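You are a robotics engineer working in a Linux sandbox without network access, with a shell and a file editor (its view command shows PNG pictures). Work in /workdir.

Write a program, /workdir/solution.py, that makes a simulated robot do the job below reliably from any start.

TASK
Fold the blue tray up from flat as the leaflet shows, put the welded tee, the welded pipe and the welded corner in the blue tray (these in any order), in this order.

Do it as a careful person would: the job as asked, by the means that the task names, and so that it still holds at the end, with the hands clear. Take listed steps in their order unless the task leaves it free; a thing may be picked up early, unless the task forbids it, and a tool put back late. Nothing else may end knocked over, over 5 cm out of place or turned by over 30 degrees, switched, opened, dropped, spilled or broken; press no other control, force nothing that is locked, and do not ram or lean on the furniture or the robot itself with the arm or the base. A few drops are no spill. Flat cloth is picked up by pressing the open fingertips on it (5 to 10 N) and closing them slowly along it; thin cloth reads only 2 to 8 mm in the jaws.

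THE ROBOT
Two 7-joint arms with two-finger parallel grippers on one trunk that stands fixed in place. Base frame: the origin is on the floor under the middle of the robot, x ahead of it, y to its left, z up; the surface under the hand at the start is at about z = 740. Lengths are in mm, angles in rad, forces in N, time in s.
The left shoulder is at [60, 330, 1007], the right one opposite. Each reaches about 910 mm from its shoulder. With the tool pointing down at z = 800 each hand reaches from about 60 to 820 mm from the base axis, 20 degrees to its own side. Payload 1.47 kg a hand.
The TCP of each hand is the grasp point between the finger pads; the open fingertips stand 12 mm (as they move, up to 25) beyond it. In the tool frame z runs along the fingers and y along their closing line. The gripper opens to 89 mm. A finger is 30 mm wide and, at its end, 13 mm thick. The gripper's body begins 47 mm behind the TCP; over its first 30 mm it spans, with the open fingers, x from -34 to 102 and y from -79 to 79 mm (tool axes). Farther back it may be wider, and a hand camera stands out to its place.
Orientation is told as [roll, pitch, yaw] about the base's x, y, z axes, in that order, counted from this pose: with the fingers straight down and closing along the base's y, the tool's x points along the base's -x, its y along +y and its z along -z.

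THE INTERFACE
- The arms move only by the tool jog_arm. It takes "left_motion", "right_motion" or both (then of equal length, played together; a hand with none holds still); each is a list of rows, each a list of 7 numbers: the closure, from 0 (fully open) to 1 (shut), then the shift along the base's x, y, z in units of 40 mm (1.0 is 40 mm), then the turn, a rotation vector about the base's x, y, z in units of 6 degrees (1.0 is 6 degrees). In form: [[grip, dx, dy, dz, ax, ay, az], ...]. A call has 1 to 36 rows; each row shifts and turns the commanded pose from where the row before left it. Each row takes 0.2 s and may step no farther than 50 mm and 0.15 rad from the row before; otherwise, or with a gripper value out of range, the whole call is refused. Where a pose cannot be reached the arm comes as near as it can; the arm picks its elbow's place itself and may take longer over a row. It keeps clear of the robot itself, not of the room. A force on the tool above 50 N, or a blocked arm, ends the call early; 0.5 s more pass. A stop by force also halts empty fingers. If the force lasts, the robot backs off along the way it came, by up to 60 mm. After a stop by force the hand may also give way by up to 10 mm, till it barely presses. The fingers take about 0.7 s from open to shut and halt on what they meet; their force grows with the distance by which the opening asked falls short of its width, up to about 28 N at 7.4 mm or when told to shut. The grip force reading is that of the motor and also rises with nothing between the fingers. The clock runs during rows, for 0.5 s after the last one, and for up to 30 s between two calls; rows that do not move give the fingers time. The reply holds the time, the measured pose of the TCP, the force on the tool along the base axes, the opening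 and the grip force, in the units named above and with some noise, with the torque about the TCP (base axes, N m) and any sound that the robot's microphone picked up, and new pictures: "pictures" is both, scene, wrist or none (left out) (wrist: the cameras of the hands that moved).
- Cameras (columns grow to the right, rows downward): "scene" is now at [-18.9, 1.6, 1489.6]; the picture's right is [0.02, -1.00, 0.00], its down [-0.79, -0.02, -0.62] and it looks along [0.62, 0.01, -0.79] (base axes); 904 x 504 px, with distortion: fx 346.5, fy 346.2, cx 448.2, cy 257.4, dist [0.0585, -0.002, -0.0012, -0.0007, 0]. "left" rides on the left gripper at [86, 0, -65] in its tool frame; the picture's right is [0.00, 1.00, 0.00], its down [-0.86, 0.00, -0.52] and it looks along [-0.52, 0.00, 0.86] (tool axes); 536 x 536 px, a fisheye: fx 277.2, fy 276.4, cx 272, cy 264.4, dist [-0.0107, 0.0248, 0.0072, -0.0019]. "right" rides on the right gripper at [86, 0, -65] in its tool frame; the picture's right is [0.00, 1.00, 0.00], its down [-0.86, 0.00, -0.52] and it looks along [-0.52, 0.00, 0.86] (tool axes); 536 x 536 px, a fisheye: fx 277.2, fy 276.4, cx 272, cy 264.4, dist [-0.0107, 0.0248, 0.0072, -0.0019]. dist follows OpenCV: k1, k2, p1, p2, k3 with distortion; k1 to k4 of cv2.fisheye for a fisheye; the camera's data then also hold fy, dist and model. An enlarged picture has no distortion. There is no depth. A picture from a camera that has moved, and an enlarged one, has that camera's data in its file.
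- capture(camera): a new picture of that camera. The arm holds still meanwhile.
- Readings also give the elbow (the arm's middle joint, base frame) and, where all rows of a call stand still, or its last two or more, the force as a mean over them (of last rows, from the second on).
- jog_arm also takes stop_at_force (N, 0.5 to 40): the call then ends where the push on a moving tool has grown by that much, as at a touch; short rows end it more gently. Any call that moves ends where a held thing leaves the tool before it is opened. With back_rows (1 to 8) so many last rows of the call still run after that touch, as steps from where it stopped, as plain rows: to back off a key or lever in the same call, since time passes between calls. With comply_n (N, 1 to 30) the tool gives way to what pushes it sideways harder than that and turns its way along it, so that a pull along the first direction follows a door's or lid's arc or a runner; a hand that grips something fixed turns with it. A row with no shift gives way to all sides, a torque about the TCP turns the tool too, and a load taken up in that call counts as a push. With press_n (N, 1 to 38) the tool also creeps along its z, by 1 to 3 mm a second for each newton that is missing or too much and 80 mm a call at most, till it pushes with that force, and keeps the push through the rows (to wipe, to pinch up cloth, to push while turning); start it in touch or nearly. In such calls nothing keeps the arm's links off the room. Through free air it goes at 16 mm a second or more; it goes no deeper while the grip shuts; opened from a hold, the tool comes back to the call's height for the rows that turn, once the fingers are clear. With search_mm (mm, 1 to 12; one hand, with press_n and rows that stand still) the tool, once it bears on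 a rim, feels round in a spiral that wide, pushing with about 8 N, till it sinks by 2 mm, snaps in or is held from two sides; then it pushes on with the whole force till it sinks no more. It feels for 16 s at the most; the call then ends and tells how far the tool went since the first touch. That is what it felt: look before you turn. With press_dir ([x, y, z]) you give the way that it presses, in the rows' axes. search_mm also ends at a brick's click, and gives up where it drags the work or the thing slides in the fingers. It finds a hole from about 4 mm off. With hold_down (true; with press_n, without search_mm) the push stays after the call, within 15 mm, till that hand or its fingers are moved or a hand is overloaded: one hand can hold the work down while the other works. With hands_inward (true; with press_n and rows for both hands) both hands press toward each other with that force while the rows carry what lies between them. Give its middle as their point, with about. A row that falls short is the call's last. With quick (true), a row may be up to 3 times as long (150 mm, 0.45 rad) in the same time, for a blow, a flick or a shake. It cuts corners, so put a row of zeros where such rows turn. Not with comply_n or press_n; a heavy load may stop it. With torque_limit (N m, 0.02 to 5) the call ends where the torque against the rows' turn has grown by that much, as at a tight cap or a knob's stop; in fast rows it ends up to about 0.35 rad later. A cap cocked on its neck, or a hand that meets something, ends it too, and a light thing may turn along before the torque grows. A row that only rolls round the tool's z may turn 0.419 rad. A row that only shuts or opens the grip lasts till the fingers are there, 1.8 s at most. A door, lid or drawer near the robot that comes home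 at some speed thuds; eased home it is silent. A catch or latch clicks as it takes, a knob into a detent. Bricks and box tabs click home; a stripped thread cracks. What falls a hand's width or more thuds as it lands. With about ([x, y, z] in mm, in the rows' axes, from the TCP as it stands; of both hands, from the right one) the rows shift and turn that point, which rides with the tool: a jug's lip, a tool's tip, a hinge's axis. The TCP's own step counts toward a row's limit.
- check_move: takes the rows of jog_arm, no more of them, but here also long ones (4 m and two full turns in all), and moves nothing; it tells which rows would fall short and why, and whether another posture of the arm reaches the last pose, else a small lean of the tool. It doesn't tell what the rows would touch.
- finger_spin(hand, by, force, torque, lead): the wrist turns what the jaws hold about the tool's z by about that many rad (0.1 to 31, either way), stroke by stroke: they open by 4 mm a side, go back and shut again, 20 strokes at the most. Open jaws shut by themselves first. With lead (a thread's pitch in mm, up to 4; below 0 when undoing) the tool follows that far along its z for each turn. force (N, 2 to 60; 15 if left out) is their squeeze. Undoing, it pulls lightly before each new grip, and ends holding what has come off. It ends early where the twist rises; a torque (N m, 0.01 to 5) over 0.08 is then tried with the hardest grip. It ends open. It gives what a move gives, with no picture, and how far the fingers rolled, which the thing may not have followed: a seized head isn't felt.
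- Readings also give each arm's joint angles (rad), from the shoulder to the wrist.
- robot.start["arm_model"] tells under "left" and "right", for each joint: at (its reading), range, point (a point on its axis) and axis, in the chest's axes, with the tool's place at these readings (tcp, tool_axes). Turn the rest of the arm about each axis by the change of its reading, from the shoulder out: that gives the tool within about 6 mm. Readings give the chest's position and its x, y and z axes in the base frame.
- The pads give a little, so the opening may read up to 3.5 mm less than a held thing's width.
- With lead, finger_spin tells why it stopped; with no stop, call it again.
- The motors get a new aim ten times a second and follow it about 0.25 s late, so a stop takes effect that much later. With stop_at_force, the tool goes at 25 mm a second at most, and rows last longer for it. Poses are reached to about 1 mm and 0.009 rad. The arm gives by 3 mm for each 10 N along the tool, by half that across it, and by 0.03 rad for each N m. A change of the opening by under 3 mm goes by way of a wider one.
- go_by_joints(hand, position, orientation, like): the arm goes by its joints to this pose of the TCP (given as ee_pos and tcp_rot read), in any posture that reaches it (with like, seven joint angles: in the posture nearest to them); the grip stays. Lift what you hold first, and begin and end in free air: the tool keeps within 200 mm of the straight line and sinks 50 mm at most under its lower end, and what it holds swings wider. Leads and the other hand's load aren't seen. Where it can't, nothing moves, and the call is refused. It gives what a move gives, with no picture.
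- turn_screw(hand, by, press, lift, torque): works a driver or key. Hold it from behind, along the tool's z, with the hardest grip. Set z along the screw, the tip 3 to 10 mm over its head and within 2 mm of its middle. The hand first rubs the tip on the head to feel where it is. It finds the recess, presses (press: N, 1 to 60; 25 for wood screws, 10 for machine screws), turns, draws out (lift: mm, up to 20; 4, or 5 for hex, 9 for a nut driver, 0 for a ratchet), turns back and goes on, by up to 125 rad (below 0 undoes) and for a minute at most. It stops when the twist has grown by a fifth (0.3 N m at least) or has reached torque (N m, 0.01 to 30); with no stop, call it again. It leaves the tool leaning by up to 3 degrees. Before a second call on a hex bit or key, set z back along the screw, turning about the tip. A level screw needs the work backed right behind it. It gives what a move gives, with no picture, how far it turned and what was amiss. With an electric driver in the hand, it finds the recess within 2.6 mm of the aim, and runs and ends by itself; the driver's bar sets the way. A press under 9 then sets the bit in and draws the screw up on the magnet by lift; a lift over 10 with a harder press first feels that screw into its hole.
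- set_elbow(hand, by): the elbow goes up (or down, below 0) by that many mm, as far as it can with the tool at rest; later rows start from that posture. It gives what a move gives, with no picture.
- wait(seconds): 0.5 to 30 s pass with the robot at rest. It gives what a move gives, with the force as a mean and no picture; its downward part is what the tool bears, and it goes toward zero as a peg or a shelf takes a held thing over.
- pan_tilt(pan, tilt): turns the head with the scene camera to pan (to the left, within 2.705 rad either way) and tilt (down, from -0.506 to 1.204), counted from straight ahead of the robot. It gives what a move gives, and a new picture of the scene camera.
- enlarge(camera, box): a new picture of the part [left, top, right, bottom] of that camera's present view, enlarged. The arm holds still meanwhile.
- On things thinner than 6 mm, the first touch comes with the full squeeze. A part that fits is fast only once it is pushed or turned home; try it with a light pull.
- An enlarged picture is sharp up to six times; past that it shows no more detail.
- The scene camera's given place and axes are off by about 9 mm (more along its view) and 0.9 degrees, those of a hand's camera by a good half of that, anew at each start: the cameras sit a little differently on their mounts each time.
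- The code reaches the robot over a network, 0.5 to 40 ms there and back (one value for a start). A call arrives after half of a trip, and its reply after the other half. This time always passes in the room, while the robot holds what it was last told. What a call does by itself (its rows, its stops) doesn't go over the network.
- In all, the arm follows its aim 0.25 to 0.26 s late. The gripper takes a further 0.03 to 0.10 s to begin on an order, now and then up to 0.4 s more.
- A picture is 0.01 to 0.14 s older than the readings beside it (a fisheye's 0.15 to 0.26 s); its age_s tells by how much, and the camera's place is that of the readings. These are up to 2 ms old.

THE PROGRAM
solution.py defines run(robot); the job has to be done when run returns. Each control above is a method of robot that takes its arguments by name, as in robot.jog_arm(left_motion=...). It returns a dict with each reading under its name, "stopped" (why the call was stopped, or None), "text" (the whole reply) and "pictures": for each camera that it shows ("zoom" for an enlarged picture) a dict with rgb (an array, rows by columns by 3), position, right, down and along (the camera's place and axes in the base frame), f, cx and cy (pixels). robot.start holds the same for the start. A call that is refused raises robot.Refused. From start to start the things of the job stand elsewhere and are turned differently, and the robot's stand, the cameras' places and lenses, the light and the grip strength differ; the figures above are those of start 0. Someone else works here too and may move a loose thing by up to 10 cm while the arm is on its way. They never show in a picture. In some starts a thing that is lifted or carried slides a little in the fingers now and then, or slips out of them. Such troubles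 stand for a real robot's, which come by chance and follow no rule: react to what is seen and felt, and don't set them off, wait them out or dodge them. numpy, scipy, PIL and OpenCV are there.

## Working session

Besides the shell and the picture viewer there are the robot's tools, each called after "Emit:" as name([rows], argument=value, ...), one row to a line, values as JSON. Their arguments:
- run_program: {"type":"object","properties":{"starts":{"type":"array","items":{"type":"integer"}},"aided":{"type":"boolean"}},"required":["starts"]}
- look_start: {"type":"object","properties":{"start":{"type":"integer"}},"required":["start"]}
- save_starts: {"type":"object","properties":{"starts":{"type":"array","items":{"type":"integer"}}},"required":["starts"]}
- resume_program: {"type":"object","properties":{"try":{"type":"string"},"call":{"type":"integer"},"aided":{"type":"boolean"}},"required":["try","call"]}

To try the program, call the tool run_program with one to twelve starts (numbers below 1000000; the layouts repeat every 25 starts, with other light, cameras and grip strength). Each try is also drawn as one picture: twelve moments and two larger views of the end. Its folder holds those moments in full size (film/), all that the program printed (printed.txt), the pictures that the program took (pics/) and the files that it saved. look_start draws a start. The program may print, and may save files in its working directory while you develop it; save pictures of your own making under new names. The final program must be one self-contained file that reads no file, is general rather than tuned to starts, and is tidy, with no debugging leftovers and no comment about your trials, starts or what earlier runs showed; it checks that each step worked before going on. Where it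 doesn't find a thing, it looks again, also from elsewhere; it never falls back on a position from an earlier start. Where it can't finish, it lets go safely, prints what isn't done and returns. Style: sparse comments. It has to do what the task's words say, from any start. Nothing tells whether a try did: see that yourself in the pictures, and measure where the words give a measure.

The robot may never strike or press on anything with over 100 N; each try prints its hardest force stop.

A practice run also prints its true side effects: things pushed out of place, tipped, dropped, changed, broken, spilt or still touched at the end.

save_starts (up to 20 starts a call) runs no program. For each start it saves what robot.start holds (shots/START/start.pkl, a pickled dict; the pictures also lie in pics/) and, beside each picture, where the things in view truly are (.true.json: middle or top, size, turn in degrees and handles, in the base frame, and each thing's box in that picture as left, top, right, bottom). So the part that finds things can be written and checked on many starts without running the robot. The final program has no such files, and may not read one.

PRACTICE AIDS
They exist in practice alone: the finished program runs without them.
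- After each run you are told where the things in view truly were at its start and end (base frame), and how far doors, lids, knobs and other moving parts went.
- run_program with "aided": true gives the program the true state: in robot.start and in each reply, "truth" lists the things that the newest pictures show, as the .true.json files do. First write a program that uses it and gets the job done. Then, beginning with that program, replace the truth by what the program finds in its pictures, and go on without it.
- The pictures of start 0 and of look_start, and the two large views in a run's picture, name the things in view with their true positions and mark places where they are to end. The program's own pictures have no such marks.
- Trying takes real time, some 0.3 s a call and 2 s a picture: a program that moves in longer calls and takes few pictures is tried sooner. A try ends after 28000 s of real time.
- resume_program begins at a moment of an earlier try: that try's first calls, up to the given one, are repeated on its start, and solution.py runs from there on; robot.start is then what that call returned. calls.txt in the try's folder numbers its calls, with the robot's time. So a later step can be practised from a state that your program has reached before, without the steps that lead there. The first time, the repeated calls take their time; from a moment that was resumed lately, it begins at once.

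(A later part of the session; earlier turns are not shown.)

```bash
cd /workdir; cat src/d_fold.py; cat src/e_parts.py
```

```text
class Pair:
    """Both hands, shut, facing each other across the blank. The left one stands toward the yaw."""

    def __init__(self, arms, centre, yaw, mirrored):
        self.arms, self.mirrored = arms, mirrored
        self.floor = dict.fromkeys(HANDS, 0.0)
        self.bias = {h: np.zeros(2) for h in HANDS}
        self.put(centre, yaw)

    def put(self, centre, yaw):
        self.centre = centre
        self.out = {h: rz(yaw) @ vec(SIDE[h], 0, 0) for h in HANDS}
        self.axes = {'left': rz(yaw) @ DOWN, 'right': rz(yaw - 180 * self.mirrored) @ DOWN}

    def corner(self, hand):
        return vec(-15 * np.sign(self.axes[hand][:, 0] @ self.out[hand]), 0, 24.5)

    def pose(self, hand, x, z, push=0, lift=0, lean=1, roll=0):
        """The fingertips' inner edge x out from the centre and z up, bearing the forces push and lift."""
        out = self.out[hand]
        rot = turn(-out * np.radians(roll)) @ turn(np.cross(UP, out) * np.radians(lean)) @ self.axes[hand]
        place = self.centre + out * x + UP * (z + self.floor[hand]) - rot @ self.corner(hand)
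        return place - self.arms.give(hand, out * push + UP * lift), rot, 1

    def move(self, *way, **how):
        self.arms.both({h: [self.pose(h, *w) for w in way] for h in HANDS}, **how)

    def where(self, hand):
        place, rot = self.arms.pose(hand)
        offset = place + rot @ self.corner(hand) - self.centre
        return offset @ self.out[hand], offset[2] - self.floor[hand]

    def squeeze(self):
        return np.mean([self.arms.force(h) @ self.out[h] for h in HANDS])

    def land(self, x):
        """Sets the fingertips on the table; one beyond its edge stays a little below it."""
        for hand in HANDS:
            self.arms.move(hand, self.pose(hand, x, 130))
        self.move((x, 25))
        self.arms.settle(*HANDS)
        self.move((x, 8), step=20)
        depth = dict.fromkeys(HANDS, -0.5)
        for _ in range(3):
            self.arms.both({h: [self.pose(h, x, depth[h], lift=3)] * 4 for h in HANDS}, step=5)
            free = [h for h in HANDS if self.arms.force(h)[2] < 2]
            if not free:
                break
            for hand in free:
                depth[hand] -= 2
        for hand in HANDS:
            self.floor[hand] += 0 if hand in free else self.where(hand)[1]

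    def track(self, x, z, push, lift=0):
        """Moves both hands, then corrects their aims toward the squeeze and the height that were asked."""
        self.arms.both({h: [self.pose(h, x + self.bias[h][0], z + self.bias[h][1], push, lift)] * 3 for h in HANDS},
                       step=4)
        off_middle = (self.where('left')[0] - self.where('right')[0]) / 2
        for hand in HANDS:
            self.bias[hand][0] += np.clip(0.42 * (self.squeeze() - push) - 0.7 * off_middle * SIDE[hand], -3, 3)
            if z > 0:
                self.bias[hand][1] += np.clip(0.7 * (z - self.where(hand)[1]), -2, 2)


def carry(arms, tray, stations):
    """Slides the flat blank through (x, y, yaw) stations, squeezed between two opposite edges."""
    across = abs(tray.yaw) > 35
    edge, push = (WALL_EDGE, 15) if across else (FLAP_EDGE, 9)
    first = (tray.yaw + (0 if across else 90)) % 180
    offset = vec(0, 40 * across, 0)
    pair = Pair(arms, tray.centre + rz(first) @ offset, first, True)
    pair.land(edge + 14)
    pair.move((edge + 2, 0, 0, 1.5), step=4)
    for _ in range(3):
        pair.track(edge, 0, push, 2)
    for x, y, yaw in stations:
        if pair.squeeze() < push / 4:
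            break
        now = first + yaw - tray.yaw
        pair.put(vec(x, y, TABLE) + rz(now) @ offset, now)
        arms.both({h: [pair.pose(h, edge + pair.bias[h][0], 0, push, 2)] for h in HANDS}, step=6, swing=0.04)
        pair.track(edge, 0, push, 2)
    pair.move((edge + 10, 2), step=5)
    pair.move((edge + 10, 130))


def prise(pair, hinge, first_push, stages):
    """Squeezes two opposite edges and lifts them by friction till their creases yield."""
    edge = hinge + WALL
    pair.land(edge + 12)
    pair.move((edge + 2, 0, 0, 1.5), step=4)
    pair.track(edge, 0, first_push, 1.5)
    pair.track(edge, 7, first_push)
    for angle, push, lift in stages:
        pair.track(hinge + WALL * cos(angle), WALL * sin(angle) - angle / 15, push, lift)
    x, z = hinge + WALL * cos(angle), WALL * sin(angle)
    pair.move((x - 1, z - 4), (edge + 8, z - 6), (edge + 14, z), step=6)
    pair.move((edge + 14, 130))


def prise_walls(arms, tray, attempt):
    more = 4 * attempt
    prise(Pair(arms, tray.centre, tray.yaw, False), HALF_WIDTH, 12,
          ((7, 25 + more, 0), (14, 25 + more, 1), (22, 23 + more, 4), (31, 18 + more, 5)))


def prise_flaps(arms, tray, attempt):
    more = 2 * attempt
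    prise(Pair(arms, tray.centre, tray.yaw + 90, True), FLAP_EDGE - WALL, 9,
          ((7, 14 + more, 0), (14, 14 + more, 1), (24, 13 + more, 2), (35, 13 + more, 5), (47, 12 + more, 8)))


def raise_wall(arms, tray, hand):
    """Pushes a prised long wall far over, against its springing back; the other hand is a fence behind the tray."""
    pair = Pair(arms, tray.centre, tray.yaw, False)
    fence, opposite = OTHER[hand], tray.bend['wall', -SIDE[hand]]

    def at_edge(angle, push, drop):
        x = HALF_WIDTH + WALL * cos(angle) + 1.5 * sin(angle) - 0.65 * push
        return pair.pose(hand, x, WALL * sin(angle) - drop, push, 2, 1, np.clip((angle - 22) / 3, 0, 12))

    def on_face(angle, radius, push, lean, lift=0):
        return pair.pose(hand, 68 + radius * cos(angle) - 0.65 * push, 1.5 + radius * sin(angle), push, lift, lean, 12)

    if opposite > 70:
        x, z, lean, roll = HALF_WIDTH + 2.5, 2, 90 - min(opposite, 82), 12
    else:
        x, z, lean, roll = HALF_WIDTH + WALL * cos(opposite), max(1, WALL * sin(opposite) - 12), 1, 0
    arms.move(fence, pair.pose(fence, x + 20, 130, 0, 0, lean, roll))
    arms.move(hand, pair.pose(hand, WALL_EDGE + 12, 130))
    arms.both({fence: [pair.pose(fence, x + 20, 20, 0, 0, lean, roll)], hand: [pair.pose(hand, WALL_EDGE + 12, 20)]})
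    arms.settle(*HANDS)
    arms.both({fence: [pair.pose(fence, x + 12, z, 0, 0, lean, roll), pair.pose(fence, x, z, 0, 0, lean, roll)],
               hand: [pair.pose(hand, WALL_EDGE + 10, 2), at_edge(11, 0, 10)]}, step=6)
    arms.move(hand, *[at_edge(*stage) for stage in ((14, 9, 11), (22, 13, 12), (32, 11, 13), (44, 8, 14), (56, 6, 15),
                                                   (68, 5, 16), (80, 4, 16), (90, 4, 16))], step=4)
    arms.move(hand, *[on_face(a, 47, 4 * sin(a), 0.3 * (a - 90), -5 * cos(a)) for a in np.linspace(97, 140, 6)],
              *STILL * 2, step=4, swing=0.06)
    arms.call('wait', seconds=30)
    arms.move(hand, *[on_face(a, 50, 0, 10) for a in (120, 105, 90)], pair.pose(hand, 100, 45, 0, 0, 10, 12), step=8)
    arms.move(fence, pair.pose(fence, x + 25, z + 8, 0, 0, lean, roll), step=10)
    arms.both({h: [(arms.aim[h][0] + UP * 130, None, None)] for h in HANDS})


def press_down(arms, hand, waypoint, force):
    """Comes down onto a waypoint and leans on it."""
    place, rot, grip = waypoint
    arms.move(hand, (place + UP * 130, rot, grip), (place + UP * 12, None, None))
    arms.settle(hand)
    arms.move(hand, (place, rot, grip), (place - arms.give(hand, UP * force), None, None), *STILL * 3, step=4)
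    if arms.force(hand)[2] < force / 4:
        raise Trouble('nothing under the fingers')


def lift_off(arms, hand):
    arms.move(hand, (arms.pose(hand)[0] + UP * 3, None, None), step=4)
    arms.move(hand, (arms.aim[hand][0] + UP * 130, None, None))


def fold_ears(arms, tray, hand, sides):
    """Sweeps the ears of one end far inward while the other hand holds the floor."""
    end, rot = SIDE[hand], tray.rot @ rx(-12 * SIDE[hand]) @ DOWN

    def behind(side, angle, gap=0, lift=0):
        reach = 15 * abs(cos(angle)) + 8 * abs(sin(angle)) + 1.5 + gap
        x, y = HALF_WIDTH - 45 * sin(angle) + reach * cos(angle), EAR_HINGE + 45 * cos(angle) + reach * sin(angle)
        z = 25 + 55 * sin(min(angle, 90)) * cos(min(tray.bend['wall', side], 80))
        return tip_at(tray.at(side * x, end * y, z + lift), rot, 1)

    arms.move(hand, tip_at(tray.at(0, end * 170, 130), rot, 1))
    if tray.bend['outer', -end] > 80:
        hold_end(arms, tray, OTHER[hand])
    else:
        press_down(arms, OTHER[hand], tip_at(tray.at(0, -end * 90, CARD), tray.rot @ DOWN, 0.2), 16)
    arms.settle(hand)
    for side in sides:
        arms.move(hand, behind(side, 0, 24, 80), behind(side, 0, 24))
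        arms.move(hand, *[behind(side, a) for a in (*range(0, 91, 15), *np.linspace(102, 162, 6))], step=8)
        arms.call('wait', seconds=10)
        arms.move(hand, *[behind(side, a) for a in (140, 120, 100, 80, 60)], behind(side, 55, 5), step=10)
        arms.move(hand, behind(side, 55, 5, 80))
    let_go(arms, OTHER[hand])


def pin_floor(arms, tray, hand):
    end = SIDE[hand]
    rot = tray.rot @ rx(-24 * end) @ DOWN
    press_down(arms, hand, (tray.at(0, 30 * end, CARD) - rot @ vec(0, 8 * end, 24.5), rot, 1), 20)


def tuck_walls(arms, tray, hand, sides):
    """Pushes long walls that sag outward a little past upright."""
    end = SIDE[hand]
    rot = tray.rot @ rx(-10 * end) @ DOWN

    def beside(side, angle, z=48):
        return tip_at(tray.at(side * (83 + 60 * cos(angle)), 70 * end, z), rot, 1)

    pin_floor(arms, tray, OTHER[hand])
    for side in sides:
        arms.move(hand, beside(side, 50, 110), beside(side, 50))
        arms.move(hand, beside(side, 93), *STILL, step=6)
        arms.move(hand, beside(side, 75), step=2)
        arms.move(hand, beside(side, 60), beside(side, 60, 110))
    lift_off(arms, OTHER[hand])


def brace_ears(arms, tray, hand):
    """Bears down on both ears of one end, which holds the tray still and its long walls upright."""
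    end = SIDE[hand]
    rot = tray.rot @ rx(-8 * end) @ rz(90 * end) @ DOWN

    def astride(z, share, force=0):
        width = OPENING - share * max(0, sag[1] + sag[-1])
        place, _, grip = tip_at(tray.at((1 - share) * (sag[1] - sag[-1]) / 2, 106 * end, z), rot, closure(width))
        return place - arms.give(hand, UP * force), rot, grip

    sag = {s: WALL * sin(88 - tray.bend['wall', s]) for s in SIGNS}
    arms.move(hand, astride(140, 0), astride(80, 0))
    arms.settle(hand)
    arms.move(hand, astride(66, 0, 6), *STILL * 3, step=4)
    arms.move(hand, astride(65, 0.5, 11), *STILL * 2, astride(64, 1, 16), *STILL * 3, step=4)
    if arms.force(hand)[2] < 4:
        raise Trouble('no ears under the fingers')


def hold_end(arms, tray, hand):
    """Takes a finished end wall between the fingers and bears down on it."""
    end = SIDE[hand]
    place, rot = tray.at(0, 104.7 * end, 50), tray.rot @ DOWN
    arms.move(hand, (place + UP * 100, rot, closure(36)), (place + UP * 45, None, None))
    arms.settle(hand)
    arms.move(hand, (place, rot, None), (None, None, 1), *STILL * 4, step=15)
    if not 5 < arms.width(hand) < 14:
        raise Trouble('no end wall between the fingers')
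    arms.move(hand, (place - arms.give(hand, UP * 10), None, None), *STILL, step=4)


def let_go(arms, hand):
    if arms.width(hand) < 36:
        arms.move(hand, (None, None, closure(36)), *STILL * 3)
    lift_off(arms, hand)


def at_end(arms, tray, hand, u, z, width, lean, twist=35, push=0, lift=0):
    """The waypoint with the inner finger's corner u beyond the end's crease and z up."""
    end = SIDE[hand]
    rot = tray.rot @ rx(-end * lean) @ ry(-twist) @ DOWN
    place, _, grip = tip_at(tray.at(-2, end * (HALF_LENGTH + u), z), rot, closure(width), -end)
    return place - rot @ vec(15, 0, 0) - arms.give(hand, tray.rot @ vec(0, end * push, lift)), rot, grip


def pinch(arms, tray, hand, z, width):
    return at_end(arms, tray, hand, -3.3 - width / 2, z, width, 0)


def roll_end(arms, tray, hand):
    """One finger stands the outer wall up, the other rolls the inner wall over the ears. True if it ends pinched."""
    pose = partial(at_end, arms, tray, hand)

    def ray(angle):
        return vec(cos(angle), sin(angle))

    def on_inner(outer, inner, along):
        strip = outer + 0.29 * (inner - outer)
        return vec(0, 1.5) + OUTER * ray(outer) + STRIP * ray(strip) + along * ray(inner) + 1.5 * ray(inner - 90)

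    def shove(outer, inner, lean, width, twist=0, push=2):
        u, z = on_inner(outer, inner, INNER) - 13 * ray(max(inner, 90 - lean)) + 10 * ray(-lean)
        return pose(u, max(z, 1 + (width + 8) * sin(lean)), width, lean, twist, push)

    def span(inner, along, lean, lift, slack=0):
        u, z = on_inner(89, inner, along)
        return pose(u, z, (2.5 - u) / cos(lean) + slack, lean, lift=lift)

    arms.move(hand, pose(155, 140, 10, 0, 0), pose(155, 20, 10, 0, 0))
    arms.settle(hand)
    arms.move(hand, pose(153, 1, 10, 0, 0), shove(0, 12, 0, 10), shove(0, 20, 0, 10, 0, 5), shove(0, 30, 0, 10, 0, 5),
              shove(0, 42, 0, 10, 0, 4), shove(0, 55, 5, 10), shove(0, 66, 15, 10), shove(2, 70, 32, 10), step=6, swing=0.08)
    arms.move(hand, shove(10, 78, 32, 25, 6), shove(20, 90, 30, 45, 12), shove(35, 106, 28, 62, 20),
              shove(50, 122, 28, 62, 28), shove(65, 139, 28, 62, 35), shove(78, 152, 30, 62, 35, 1),
              span(165, 38, 30, 1, 10), *STILL * 2, step=6, swing=0.08)
    for stage in ((180, 36, 30, 2, 2), (192, 33, 27, 3), (205, 30, 22, 3), (220, 26, 15, 2), (235, 22, 8, 1),
                  (250, 19, 3, 0), (260, 17, 0, 0)):
        arms.move(hand, span(*stage), *STILL * 2, step=3, swing=0.04)
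        if norm(arms.force(hand)) > 25:
            return False
    arms.move(hand, pinch(arms, tray, hand, 52, 7), *STILL * 3, step=2)
    return True


def pinch_end(arms, tray, hand):
    """Takes an end wall that is rolled but not locked between the fingers."""
    arms.move(hand, pinch(arms, tray, hand, 150, 30), pinch(arms, tray, hand, 80, 30))
    arms.settle(hand)
    arms.move(hand, pinch(arms, tray, hand, 52, 30), step=8)
    arms.move(hand, pinch(arms, tray, hand, 52, 7), *STILL * 3, step=2)
    return True


def press_home(arms, tray, hand):
    """With the end wall lightly between the fingers: slides down it till the palm presses the tabs in."""
    clicks = arms.clicks
    for z in (44, 34, 24):
        arms.move(hand, pinch(arms, tray, hand, z, 7), *STILL * 2, step=2)
    for width in (7, 9, 5):
        arms.move(hand, pinch(arms, tray, hand, 20, width), *STILL * 3, step=2)
        for z in np.arange(15, -18, -2.5):
            arms.move(hand, pinch(arms, tray, hand, z, width), *STILL * 2, step=2)
            if arms.force(hand)[2] > (30 if arms.clicks >= clicks + 2 else 36):
                break
        if arms.clicks > clicks:
            return


def leave_end(arms, hand):
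    arms.move(hand, (None, None, min(0.8, arms.grip[hand])), *STILL * 3)
    arms.move(hand, (arms.aim[hand][0] + UP * 20, None, None), (None, None, min(0.5, arms.grip[hand])), *STILL * 3, step=10)
    arms.move(hand, (arms.aim[hand][0] + UP * 120, None, None))


class Grasp:
    """A way to hold a part: the point between the fingertips, the hand's yaw, and its lean about the closing line."""

    def __init__(self, part, point, yaw, lean, width):
        self.part, self.yaw, self.lean, self.width = part, yaw, lean, width
        self.point = point + UP * 15 * abs(sin(lean))

    def pose(self, gap, lift=0, part=None):
        """The waypoint with the fingers a gap wider than the part, which may lie elsewhere."""
        part = part or self.part
        rot = rz(self.yaw + part.yaw - self.part.yaw) @ ry(self.lean) @ DOWN
        place = tip_at(part.at(*self.part.local(self.point)) + UP * lift, rot, closure(self.width))[0]
        return place, rot, 1 if gap is None else closure(self.width + gap)


def cloud(things):
    return np.vstack([thing.points() for thing in things])


def hover(arms, hand, place, height, things):
    """Brings a hand's camera over a place, or as near to that as it safely can."""
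    way = (place - shoulder(hand)) * (1, 1, 0)
    rot = rz(heading(way) + 20 * SIDE[hand]) @ DOWN
    poses = [(shoulder(hand) + way / norm(way) * reach + UP * height, rot, 0)
             for reach in np.arange(min(norm(way), 620), 0, -20)]
    pose = next(pose for pose in poses if clearance(pose, cloud(things)) > 15)
    arms.move(hand, (pose[0] + UP * 50, rot, 0), pose, *STILL * 2)


def plan_grasp(arms, hand, part, things):
    """The most upright grasp that the arm reaches and that leaves room round the hand."""
    points, options = cloud(things), []
    for point, line, width in part.grasps():
        yaw = wrist_yaw(hand, point, line)
        outward = cos(yaw - heading(point - shoulder(hand)))
        for lean in (0, 15, 30, 40):
            grasp = Grasp(part, point, yaw, -lean * np.sign(outward), width)
            room = min(clearance(grasp.pose(24, lift), points) for lift in (0, 25, 50, 90))
            options.append((lean + 0.15 * width - 5 * abs(outward) + 6 * max(0, 12 - room), grasp))
    for _, grasp in sorted(options, key=lambda option: option[0]):
        if arms.reaches(hand, grasp.pose(24, 90), grasp.pose(24)):
            return grasp
    raise Trouble(f'the {part.name} is out of reach')


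def pick(arms, hand, grasp):
    arms.move(hand, grasp.pose(24, 90), grasp.pose(24, 45))
    arms.settle(hand)
    arms.move(hand, grasp.pose(24, 40))
    if arms.feel(hand, grasp.pose(24)[0], 6) > 6:
        raise Trouble(f'the fingers met something over the {grasp.part.name}')
    arms.move(hand, (None, None, closure(grasp.width + 6)), (None, None, 1), *STILL * 3)
    if not grasp.width - 4.5 < arms.width(hand) < grasp.width + 8:
        raise Trouble(f'no {grasp.part.name} between the fingers')


def bring(arms, hand, grasp, goal, floor):
    """Lifts the held part over everything and sets it down gently as the goal shows it."""
    halfway = goal.moved(*(grasp.part.centre[:2] + goal.centre[:2]) / 2, (grasp.part.yaw + goal.yaw) / 2)
    ways = ([grasp.pose(None, 90)], [grasp.pose(None, 90, halfway), grasp.pose(None, 90, goal)],
            [grasp.pose(None, floor + 25, goal)])
    for way in ways:
        if not arms.move(hand, *way, step=20, swing=0.1, carrying=True) or arms.width(hand) < max(2, grasp.width - 8):
            raise Trouble(f'the {grasp.part.name} slipped out of the fingers')
    arms.feel(hand, grasp.pose(None, floor - 2, goal)[0], 3)
    arms.move(hand, (None, None, closure(grasp.width + 14)), *STILL * 2)
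    arms.move(hand, (arms.aim[hand][0] + UP * 100, None, None), step=25)


def goal_in_tray(hand, grasp, tray, inside):
    """Where in the tray the held part goes: with most room for it and for the hand, the pipe nearest the middle."""
    def room(goal):
        gaps = [clearance(grasp.pose(14, CARD, goal), cloud([tray] + inside)),
                *((HALF_WIDTH - 2, HALF_LENGTH - 8) - np.abs(tray.local(goal.points())[:, :2]).max(axis=0)),
                *(norm(goal.points()[::4, None] - other.points()[::4]).min() for other in inside)]
        return min(*gaps, 10) - 0.05 * abs(abs(tray.local(goal.centre)[1]) - 56 * (goal.name != 'pipe'))

    goals = [grasp.part.moved(*tray.at(x, y, 0)[:2],
                              grasp.part.yaw - grasp.yaw + wrist_yaw(hand, tray.at(x, y, 0), tray.yaw + line))
             for x in (0, -20, 20) for y in SIDE[hand] * vec(56, 28, 0, -28, -56) for line in (0, 90)]
    return max(goals, key=room)
```

```bash
cd /workdir; cat src/c_see.py; cat src/c_eyes.py; cat src/x_run.py src/x_jam.py
```

```text
CAMERAS = ('scene', *HANDS)


def camera_axes(picture):
    return np.array([picture[key] for key in ('right', 'down', 'along')])


class View:
    """An undistorted picture of the place round a point, corrected by its camera's error: a turn and a shift."""

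    def __init__(self, camera, picture, error, point, grain):
        self.camera, self.picture, self.grain = camera, picture, grain
        self.correct(error)
        self.pixel = (point - self.place) @ self.axes[2] / picture['f']
        self.shrink = self.pixel / grain
        rgb = cv2.GaussianBlur(picture['rgb'].astype(np.float32), (0, 0), 0.8)
        self.light = rgb.sum(axis=2) + 30
        self.tint = rgb[..., 2] - rgb[..., 0]
        self.blue = self.tint / self.light
        hue = self.tint / (self.light - 20)
        grey = (hue - min(np.percentile(hue, 15), -0.12) - 0.058) / 0.04
        self.bright = self.light / np.percentile(self.light[hue <= np.percentile(hue, 30)], 70)
        self.classes = {'blue': (self.blue - 0.1) / 0.05,
                        'wood': np.minimum(-grey, (self.bright - 0.66) / 0.1),
                        'paper': np.minimum(grey, (self.bright - 0.8) / 0.1),
                        'steel': np.minimum(np.minimum(grey, (0.15 - hue) / 0.03), (0.95 - self.bright) / 0.1)}
        self.areas = {name: cv2.resize(np.clip(self.classes[name], -1, 1), None, None, self.shrink, self.shrink,
                                       cv2.INTER_AREA) for name in ('blue', 'steel')}

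    def correct(self, error):
        self.axes = turn(np.radians(error[:3])) @ camera_axes(self.picture)
        self.place = self.picture['position'] + error[3:] @ self.axes

    def project(self, points):
        local = (points - self.place) @ self.axes.T
        centre = self.picture['cx'], self.picture['cy']
        return local[..., :2] / np.maximum(local[..., 2:], 1) * self.picture['f'] + centre

    def ground(self, pixel, height):
        """The point that a pixel shows, at that height over the table."""
        ray = vec(*(vec(*pixel) - (self.picture['cx'], self.picture['cy'])), self.picture['f']) @ self.axes
        return self.place + ray * (TABLE + height - self.place[2]) / ray[2]

    def silhouette(self, solids):
        mask = np.zeros(self.areas['blue'].shape, np.uint8)
        for solid in solids:
            corners = np.int32(np.clip((self.project(solid) + 0.5) * self.shrink - 0.5, -3000, 3000) * 16)
            cv2.fillConvexPoly(mask, cv2.convexHull(corners), 1, shift=4)
        return mask

    @staticmethod
    def read(image, pixels):
        """The image at these pixels, NaN outside it."""
        values = map_coordinates(image, [pixels[..., 1].ravel(), pixels[..., 0].ravel()], order=1, cval=np.nan)
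        return values.reshape(pixels.shape[:-1])


def rim_points(view, frames, names):
    """The rims of the faces that the panels turn to a camera: points, and the ways that their sides run and face."""
    points, runs, outs = [], [], []
    for name in names:
        (origin, axes), samples = frames[name], RIMS[name[0]]
        face = np.sign((view.place - origin) @ axes[2]) * CARD / 2
        points.append(origin + samples[:, :2] @ axes[:2] + face * axes[2])
        runs.append(samples[:, 2:] @ axes[:2])
        outs.append(samples[:, 2:] @ [-axes[1], axes[0]])
    return np.vstack(points), np.vstack(runs), np.vstack(outs)


def visible_rims(view, frames, names):
    """The rim points' pixels, their outward normals in the picture, and which of them no other panel hides."""
    points, runs, outs = rim_points(view, frames, names)
    pixels = view.project(points)
    normals = (view.project(points + runs) - pixels)[:, ::-1] * (1, -1)
    normals /= norm(normals)[:, None] + 1e-9
    across = np.sum(normals * (view.project(points + outs) - pixels), axis=1) * view.pixel
    seen = np.abs(across) > 0.15
    for name, (origin, axes) in frames.items():
        eye, local = axes @ (view.place - origin), (points - origin) @ axes.T
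        share = local[:, 2] / (local[:, 2] - eye[2] + 1e-9)
        hit = local[:, :2] + share[:, None] * (eye[:2] - local[:, :2])
        outline = np.array(OUTLINES[name[0]])
        seen &= ~((share > 0) & (share < 1) & np.all((hit > outline.min(0)) & (hit < outline.max(0)), axis=1))
    return pixels, normals * np.sign(across)[:, None], seen


def match_edges(tray, view, reach):
    """For the visible rim points, where the blue ends within so many mm: indices, pixels and normals."""
    frames = tray.panels()
    pixels, normals, seen = visible_rims(view, frames, frames)
    span = int(reach / view.pixel) + 2
    steps = np.arange(-span, span + 1.0)
    probes = pixels[:, None] + steps[:, None] * normals[:, None]
    blue, tint = np.clip(view.read(view.blue, probes), -0.05, 0.3), view.read(view.tint, probes)
    drop, slope = np.nan_to_num(blue[:, :-2] - blue[:, 2:]), np.nan_to_num(tint[:, :-2] - tint[:, 2:])
    best = np.argmax((drop * np.abs(slope))[:, 1:-1] * (1 - 0.5 * np.abs(steps[2:-2]) / span), axis=1) + 1
    before, peak, after = (slope[np.arange(len(drop)), best + i] for i in (-1, 0, 1))
    offset = steps[best + 1] + np.clip(0.5 * (before - after) / np.minimum(before - 2 * peak + after, -1e-6), -1, 1)
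    found = np.flatnonzero(seen & (drop.max(axis=1) > 0.05) & (peak > 0))
    return found, (pixels + offset[:, None] * normals)[found], normals[found]


def fit_tray(tray, views, errors=None, reaches=(6, 3, 1.5)):
    """Draws the model's rims onto the pictures' edges. Given the mounts' errors, it corrects those too."""
    cameras = list(errors or ())

    def apply(values):
        for view in views if errors else ():
            view.correct(values[3 + len(CREASES):].reshape(-1, 6)[cameras.index(view.camera)])
        return tray.shifted(values[:3]).bent(dict(zip(CREASES, values[3:])))

    def misfit(values):
        frames = apply(values).panels()
        gaps = [np.sum((view.project(rim_points(view, frames, frames)[0][found]) - pixels) * normals, axis=1) * view.pixel
                for view, (found, pixels, normals) in zip(views, matches)]
        return np.r_[np.arcsinh(np.hstack(gaps) / (0.25 * reach)), (values - prior) / spread]

    prior = np.r_[0, 0, 0, [tray.bend[c] for c in CREASES], np.zeros(6 * len(cameras))]
    bends = [0.01 if c in tray.hidden() else 3 if c[0] == 'strip' else 8 for c in CREASES]
    spread = np.r_[50, 50, 20, bends, [0.6, 0.6, 0.6, 4, 4, 4] * len(cameras)]
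    values = np.r_[prior[:3 + len(CREASES)], np.ravel([errors[c] for c in cameras])]
    for reach in reaches:
        matches = [match_edges(apply(values), view, reach) for view in views]
        values = least_squares(misfit, values, x_scale=spread, max_nfev=5).x
    for camera, error in zip(cameras, values[3 + len(CREASES):].reshape(-1, 6)):
        errors[camera] = error
    return apply(values)


def likeness(thing, views):
    """The area of the thing's own colour that its model covers, less the other area that it covers."""
    solids = thing.solids()
    return sum(cv2.sumElems(v.areas[thing.colour] * v.silhouette(solids))[0] * v.grain ** 2 for v in views)


def coverage(thing, views):
    """The share of the model's picture that has the thing's colour."""
    return np.mean(np.hstack([v.areas[thing.colour][v.silhouette(thing.solids()) > 0] > 0 for v in views] + [False]))


def climb(thing, views, sizes):
    """Shifts and turns a model, by steps of these sizes, till it fits best."""
    best, steps = likeness(thing, views), np.diag([1, 1, 57 / thing.radius])
    for size in sizes:
        before = None
        while best != before:
            before = best
            for step in size * np.vstack([steps, -steps]):
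                other = thing.shifted(step)
                score = likeness(other, views)
                if score > best:
                    thing, best = other, score
    return thing


def edge_evidence(tray, views, ear):
    """How many of an ear's free rim points lie on an edge of any kind, less a share of those that don't."""
    frames, evidence = tray.panels(), 0
    for view in views:
        pixels, normals, seen = visible_rims(view, frames, [ear])
        seen &= RIMS['ear'][:, 1] > 8
        probes = pixels[seen, None] + np.linspace(-3, 3, 5)[:, None] / view.pixel * normals[seen, None]
        layers = np.clip(view.read(view.blue, probes) / 0.2, 0, 1), np.log(view.read(view.light, probes))
        evidence += np.nansum(np.minimum(np.abs(np.diff(layers)).sum(axis=(0, 2)) / 0.6, 1) - 0.4)
    return evidence


def best_bend(tray, options, score, margin):
    """The tray bent in the way that scores best; a change has to show clearly."""
    return max([tray] + [tray.bent(bend) for bend in options], key=lambda t: score(t) + margin * (t is tray))


def read_tray(tray, views):
    """Tries the panels at all their angles, one after the other, and then fits the whole."""
    def flap(end, outer, rest):
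        strip = max(0, 0.5 * (rest - 25))
        return {('outer', end): outer, ('strip', end): strip, ('inner', end): rest - strip}

    for sign in SIGNS * 2:
        tray = climb(tray, views, (16, 8, 4, 2))
        tray = best_bend(tray, [{('wall', sign): a} for a in range(0, 112, 3)], lambda t: likeness(t, views), 300)
        flaps = [flap(sign, a, b) for a in range(0, 91, 6) for b in range(0, min(2 * a + 70, 181), 10)]
        tray = best_bend(tray, flaps, lambda t: likeness(t, views), 300)
    tray = fit_tray(tray.bent(dict.fromkeys(tray.hidden(), 90)), views, reaches=(6, 3))
    for ear in [c for c in CREASES if c[0] == 'ear' and tray.bend['wall', c[1]] > 45 and c not in tray.hidden()]:
        tray = best_bend(tray, [{ear: a} for a in range(0, 126, 3)], lambda t: edge_evidence(t, views, ear), 6)
    return fit_tray(tray, views, reaches=(3, 1.5))


def read_part(names, point, views):
    """Which of the parts lies near a point, and how."""
    def merit(part):
        return likeness(part, views) * (1 if part.usual else 0.93)

    tries = []
    for name in names:
        for roll in PRISMS[name][2]:
            start = climb(Part(name, roll, *point[:2], 0), views, (8,))
            turned = [climb(start.shifted((0, 0, yaw)), views, (4,)) for yaw in range(0, 360, 45)]
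            tries += [climb(part, views, (2, 1)) for part in sorted(turned, key=merit)[-2:]]
    return climb(max(tries, key=merit), views, (1, 0.5))


def read_contents(tray, view, expected):
    """The parts that a view from above shows in the tray, trying first those that were put there."""
    area = view.areas['steel']
    area[view.silhouette([np.array([tray.at(s * 62, e * 99, z) for s in SIGNS for e in SIGNS for z in (0, 30)])]) == 0] = -1
    found, expected = [], list(expected)
    while names := [name for name in PRISMS if all(name != part.name for part in found)]:
        if expected:
            part = climb(expected.pop(), [view], (8, 4, 2, 1))
            if coverage(part, [view]) < 0.33:
                continue
        else:
            row, column = np.unravel_index(np.argmax(cv2.blur(area, (25, 25))), area.shape)
            part = read_part(names, view.ground(vec(column, row) / view.shrink, 20), [view])
            if coverage(part, [view]) < 0.4:
                break
        found.append(part)
        area[view.silhouette(part.solids()) > 0] = -0.3
    return found


def patches(mask, share):
    """Those patches of a mask that have at least a share of the largest one's area."""
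    _, labels, stats, _ = cv2.connectedComponentsWithStats(cv2.morphologyEx(np.uint8(mask), cv2.MORPH_OPEN, np.ones((5, 5))))
    areas = np.r_[0, stats[1:, cv2.CC_STAT_AREA]]
    return (areas >= max(1, share * areas.max()))[labels]


class Table:
    """The table top's outline and the leaflet on it, from a wide view."""

    def __init__(self, view):
        grid = np.stack(np.meshgrid(np.arange(240, 1000, 2.0), np.arange(-700, 700, 2.0), TABLE), axis=-1)[:, :, 0]
        pixels = view.project(grid)
        self.outline = cv2.convexHull(np.float32(grid[patches(view.read(view.classes['wood'], pixels) > 0, 0.2)][:, :2]))
        on_top = cv2.fillConvexPoly(np.zeros(grid.shape[:2], np.uint8), np.int32((self.outline - grid[0, 0, :2]) / 2), 1)
        paper = grid[patches((view.read(view.classes['paper'], pixels) > 0) & (on_top > 0), 1)]
        self.leaflet = None
        if len(paper) > 2000:
            def foot(yaw):
                local = paper @ rz(yaw)
                return local[local[:, 0] < np.percentile(local[:, 0], 0.1) + 8]

            yaw = max(np.arange(-45, 45, 0.5), key=lambda a: len(foot(a)))
            leaflet = Leaflet(*(rz(yaw) @ foot(yaw).min(axis=0))[:2], yaw)
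            eye, rays, normal = leaflet.local(view.place), (paper - view.place) @ leaflet.rot, ry(leaflet.LEAN)[:, 0]
            board = eye - rays * (eye @ normal / (rays @ normal))[:, None]
            sides = np.percentile(board[board[:, 2] < 40, 1], (0.5, 99.5))
            self.leaflet = leaflet.moved(*leaflet.at(0, sides.mean(), 0)[:2], yaw)

    def margin(self, point):
        """How far inside the table's edge a point lies."""
        return cv2.pointPolygonTest(self.outline, (float(point[0]), float(point[1])), True)

    def front(self, y):
        return next(x for x in range(240, 1000) if self.margin((x, y)) > 0)

    def blobs(self, view, known):
        """The places on the table where a view shows steel that no known thing accounts for, the largest first."""
        size = np.ones([int(7 / view.grain) | 1] * 2)
        hidden = cv2.dilate(view.silhouette([solid for thing in known for solid in thing.solids()]), size)
        mask = cv2.morphologyEx(np.uint8((view.areas['steel'] > 0) & (hidden == 0)), cv2.MORPH_OPEN, size)
        _, _, stats, middles = cv2.connectedComponentsWithStats(mask)
        areas = stats[:, cv2.CC_STAT_AREA] * view.grain ** 2
        places = [view.ground(middles[i] / view.shrink, 18) for i in np.argsort(-areas) if i and 100 < areas[i] < 12000]
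        return [place for place in places if self.margin(place) > 5]


class Eyes:
    """Takes the pictures and keeps what is known of the cameras' errors."""

    def __init__(self, arms):
        self.arms = arms
        self.errors = {camera: np.zeros(6) for camera in CAMERAS}
        self.lenses = dict(arms.state['pictures'])
        self.mounts = {}
        for hand in HANDS:
            (place, rot), lens = arms.pose(hand), self.lenses[hand]
            self.mounts[hand] = (lens['position'] - place) @ rot, camera_axes(lens) @ rot

    def turn_head(self, pan, tilt):
        self.lenses.update(self.arms.call('pan_tilt', pan=pan, tilt=tilt)['pictures'])

    def zoom(self, camera, points, grain=2.0):
        """An enlarged view of the part of a camera's picture that holds these points."""
        lens = self.lenses[camera]
        place, axes = lens['position'], camera_axes(lens)
        if camera in HANDS:
            (origin, rot), (offset, axes) = self.arms.pose(camera), self.mounts[camera]
            place, axes = origin + rot @ offset, axes @ rot.T
        local = (points - place) @ axes.T
        off_axis = norm(local[:, :2]) + 1e-6
        angle = np.minimum(np.arctan2(off_axis, local[:, 2]), 1.4)
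        radius = lens['f'] * (angle if camera in HANDS else np.tan(angle))
        pixels = local[:, :2] * (radius / off_axis)[:, None] + (lens['cx'], lens['cy'])
        size = vec(*lens['rgb'].shape[1::-1])
        box = *np.clip(pixels.min(axis=0), 0, size - 40), *np.clip(pixels.max(axis=0), 40, size)
        picture = self.arms.call('enlarge', camera=camera, box=[int(v) for v in box])['pictures']['zoom']
        return View(camera, picture, self.errors[camera], points.mean(axis=0), grain)

    def around(self, camera, points, margin, grain=2.0):
        shifts = margin * np.vstack([np.eye(3), -np.eye(3)])
        return self.zoom(camera, np.vstack([np.vstack(points) + shift for shift in shifts]), grain)

    def wide(self, camera='scene'):
        return self.zoom(camera, np.array([(x, y, TABLE) for x in (310, 950) for y in (-620, 620)]))

    def search(self, tray):
        """Looks for the tray all over the table."""
        views = [self.wide()]
        tries = (tray.moved(x, y, yaw) for x in range(400, 800, 40) for y in range(-360, 361, 40) for yaw in range(-90, 90, 15))
        return climb(max(tries, key=lambda t: likeness(t, views)), views, (16, 8, 4, 2))

    def measure(self, tray):
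        """With both hands at rest: where the tray is and how it is bent, starting from what is expected."""
        for _ in range(4):
            views = [self.around(camera, tray.solids(), 35) for camera in CAMERAS]
            start, tray = tray, read_tray(tray, views)
            if coverage(tray, views) < 0.75:
                tray = self.search(start)
            elif norm(tray.centre - start.centre) < 25:
                return tray
        raise GiveUp('the tray is not to be seen')

    def calibrate(self, tray, roving=HANDS):
        """Looks at the flat blank from many sides and corrects the cameras so that their pictures agree."""
        views = [self.around(camera, tray.solids(), 25) for camera in CAMERAS]
        for hand in roving:
            side = SIDE[hand]
            middle = vec(min(tray.centre[0], 520), side * max(side * tray.centre[1], -40), TABLE + 210)
            for yaw in (10 * side, 110 * side):
                self.arms.move(hand, (middle - rz(yaw) @ vec(80, 0, 0) + (0, 60 * side, 0), rz(yaw) @ DOWN, 0), *STILL * 2)
                views.append(self.around(hand, tray.solids(), 25))
            self.arms.rest(hand)
        return fit_tray(tray, views, self.errors, (25, 16, 10, 6, 3, 1.5, 1.5))

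    def find_parts(self, table, known, names):
        """With both hands at rest: those of the named parts that lie on the table."""
        parts, names, checked = [], list(names), []
        for camera in CAMERAS:
            wide = self.wide(camera) if names else None
            while names and (places := [place for place in table.blobs(wide, known + parts)
                                        if all(norm(place - other) > 10 for other in checked)]):
                checked.append(place := places[0])
                views = [self.around(c, [place], 70, 0.8) for c in ('scene', nearer_hand(place))]
                part = read_part(names, place, views)
                if coverage(part, views) > 0.6 and all(norm(part.centre - p.centre) > 25 for p in parts):
                    parts.append(part)
                    names.remove(part.name)
        return parts
CAP, EVERY = 2600, 120
LONGEST, PATIENCE = CAP, 6
LAST = [-99, 0]
def truth_now(job):
    if not TRUTH: return None, None
    TRUTH.pop('leaflet', None); _note(job.arms.robot.capture(camera='scene'))
    return true_tray(), true_leaflet() if 'leaflet' in TRUTH else None
def state(t, l): return '' if not t else ' '.join(['T %d %d %d' % (*t.centre[:2], t.yaw)] + ['%s=%.0f' % (k[0], v) for k, v in t.bend.items() if abs(v) > 6] + (['L %d %d %d' % (*l.centre[:2], l.yaw)] + ['%s:%.0f@%.0f' % (n[0][0], p[:, 0].max(), p[:, 1].mean()) for n, p in overlaps(t, l).items()] if l else []))
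def WATCH_TUG(g, end=''):
    arms = g.arms; sunk = g.pin.where()[2] < TABLE - 9 and not LAST[1]
    if sunk: LAST[1] = 1; shot('sunk', [g.pin.where()], 70); cv2.imwrite('sunk_hand.png', JOB[0].eyes.around(g.pin.hand, [g.pin.where()], 60).picture['rgb'][..., ::-1])
    if arms.state['clock'] < LAST[0] + EVERY and not sunk: return
    LAST[0] = arms.state['clock']
    t, l = truth_now(JOB[0]); I = lambda v: np.round(v).astype(int); L = g.leaflet
    print('  ', arms.n, 't=%.0f' % arms.state['clock'], 'P', I((t or g.tray).local(g.pin.where())), I(g.pin.force() @ L.rot), 'F', I(JOB[0].leaflet_home.local(g.fence.where())), I(g.fence.force() @ L.rot), state(t, l), end)
_wrap(Catch, 'bear', lambda s, r, *a: WATCH_TUG(s))
def _gl(job, r):
    l = job.table.leaflet; LAST[0] = job.arms.state['clock'] - EVERY + 50
    print('==', job.arms.n, 't=%.0f' % job.arms.state['clock'], state(Tray(*job.tray.pose()), l), '| true', state(truth_now(job)[0], None))
    topview(job, 'top%04d.png' % job.arms.n)
_wrap(Job, 'glance', _gl)

def rel(arms, tag='', cams=('scene',)):
    for c in cams: arms.call('capture', camera=c)
    t = true_tray(); L = TRUTH.pop('leaflet', None)
    print(arms.n, tag, 't=%.0f' % arms.state['clock'], *['%s %s %s' % (h[0], arms.pose(h)[0] - (0, 0, 740), arms.force(h)) for h in HANDS],
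          '| T %d %d %d' % (*t.centre[:2], t.yaw), *[''.join(map(str, k)) + '=%.0f' % v for k, v in t.bend.items() if abs(v) > 3], (L['centre'], L['yaw']) if L else '')
    return t
def topview(job, name, x0=950, x1=330, y0=420, y1=-420, k=1.2):
    v = job.eyes.zoom('scene', np.array([(x, y, TABLE) for x in (x0, x1) for y in (y0, y1)]))
    X, Y = np.meshgrid(np.arange(x0, x1, -k), np.arange(y0, y1, -k), indexing='ij')
    uv = v.project(np.stack([X, Y, X * 0 + 742], -1)).astype('f4')
    cv2.imwrite(name, cv2.remap(v.picture['rgb'], uv[..., 0], uv[..., 1], cv2.INTER_CUBIC)[..., ::-1])
def poker(hand, point, way, lean, force=0, lift=0, arms=None):
    """closed fingers; the leading bottom edge at point; way = horizontal push direction"""
    yaw = wrist_yaw(hand, point, heading(way) + 90)
    rot = turn(np.cross(UP, way) * -np.radians(lean)) @ rz(yaw) @ DOWN
    corner = vec(15 * np.sign(rot[:, 0] @ way), 0, 24.5)
    place = point - rot @ corner
    if arms: place = place - arms.give(hand, -way * force + UP * lift)
    return place, rot, 1
def clip(poly, axis, sign, bound):
    out = []
    for a, b in zip(poly, np.roll(poly, -1, axis=0)):
        da, db = sign * (a[axis] - bound), sign * (b[axis] - bound)
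        if da >= 0: out.append(a)
        if da * db < 0: out.append(a + (b - a) * da / (da - db))
    return np.array(out).reshape(-1, 2)
def overlaps(t, l):
    res = {}
    for n, s in zip(t.panels(), t.solids()):
        p = l.local(s)[:, :2]
        for axis, sign, bound in ((0, 1, 0), (1, 1, -l.HALF), (1, -1, l.HALF)): p = clip(p, axis, sign, bound) if len(p) else p
        if len(p): res[n] = p
    return res
def true_leaflet():
    t = TRUTH['leaflet']; yaw = wrap(t['yaw'] + 90, 180)
    return Leaflet(*(vec(*t['centre']) - rz(yaw) @ vec(94, 0, 0))[:2], yaw)
def rel(arms, tag='', cams=('scene',)):
    for c in cams: arms.call('capture', camera=c)
    t = true_tray(); l = true_leaflet() if 'leaflet' in TRUTH else None
    print(arms.n, tag, 't=%.0f' % arms.state['clock'], *['%s %s %s' % (h[0], arms.pose(h)[0] - (0, 0, 740), np.round(arms.force(h)).astype(int)) for h in HANDS],
          '| T %d %d %d' % (*t.centre[:2], t.yaw), *[''.join(map(str, k)) + '=%.0f' % v for k, v in t.bend.items() if abs(v) > 4],
          *(['L %d %d %d |' % (*l.centre[:2], l.yaw)] + ['%s:%.0f' % (''.join(map(str, n))[:1] + ''.join(map(str, n[1:])), p[:, 0].max()) for n, p in overlaps(t, l).items()] if l else []))
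    return t, l
```

```bash
cd /workdir; ls -t dev | head -100 | tr '\n' ' '; echo; ls runs | sed 's/_start/:/' | tr '\n' ' '; echo; ls shots | tr '\n' ' '; nproc; python3 -c "import mujoco" 
```

```text
sol_098.py d_free_095.py d_free_094.py x_run_093.py d_free_093.py lg.sh d_free_091.py x_run_091.py tops.py d_free_090.py d_free_089.py mock.py d_free_087.py d_free_081.py x_run_081.py d_free_pin.py sol_074.py sol_063.py sol_first_full.py sol_fold_ok.py e19.py e21.py e18.py e20.py clear.py e17.py e16.py top.py e15.py e14.py ends.py lib0.py pair.py e13.py arms.py kin.py e12.py e11.py e10.py steps.py e9.py e8.py e7.py e6.py e5.py e4.py e2.py e3.py mont.py e1.py mk.sh 
002:0 003:7 004:7 005:7 006:7 007:7 008:7 009:7 010:7 011:7 012:7 013:7 014:7 015:7 016:7 017:7 018:7 019:7 020:7 021:7 022:7 023:7 024:7 025:7 026:7 027:7 028:7 029:7 030:7 031:7 032:7 033:7 034:7 035:7 036:8 037:8 038:0 038:8 039:33 040:8 041:3 041:8 042:3 042:8 043:3 044:3 044:8 045:0 045:3 046:3 047:3 048:0 048:4 048:9 049:0 049:4 050:6 050:9 051:6 052:6 053:6 054:7 055:7 056:6 057:6 058:25 058:26 058:27 058:28 058:29 058:30 058:32 058:33 058:34 058:35 058:36 059:31 060:26 060:27 060:35 061:26 062:26 063:27 063:30 063:32 064:30 065:30 066:27 067:27 068:27 069:27 070:27 071:27 072:27 073:27 074:27 075:0 076:0 077:0 077:3 077:4 077:8 077:9 078:0 078:4 078:8 078:9 079:0 079:4 079:8 079:9 080:0 080:4 080:8 080:9 081:0 081:4 081:8 081:9 082:12 082:14 082:15 082:16 082:17 082:18 082:19 082:20 082:21 082:22 082:23 083:0 083:18 083:19 084:17 084:19 084:21 084:22 084:4 084:8 085:21 085:3 086:0 086:22 086:4 086:9 087:0 087:22 087:4 087:9 088:0 088:22 088:8 088:9 089:0 089:22 089:8 089:9 090:18 090:19 090:22 090:9 091:19 091:22 091:8 091:9 092:21 092:22 092:3 092:9 093:21 093:22 093:4 093:8 094:26 094:35 094:36 094:50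 094:54 094:59 094:64 094:68 095:50 095:54 095:69 095:72 096:50 096:54 096:64 097:50 097:67 097:68 097:69 098:101 098:102 098:105 098:106 098:107 098:110 098:111 098:112 098:115 098:116 098:120 098:123 
0 1 10 11 2 3 4 5 6 7 8 9 2
```

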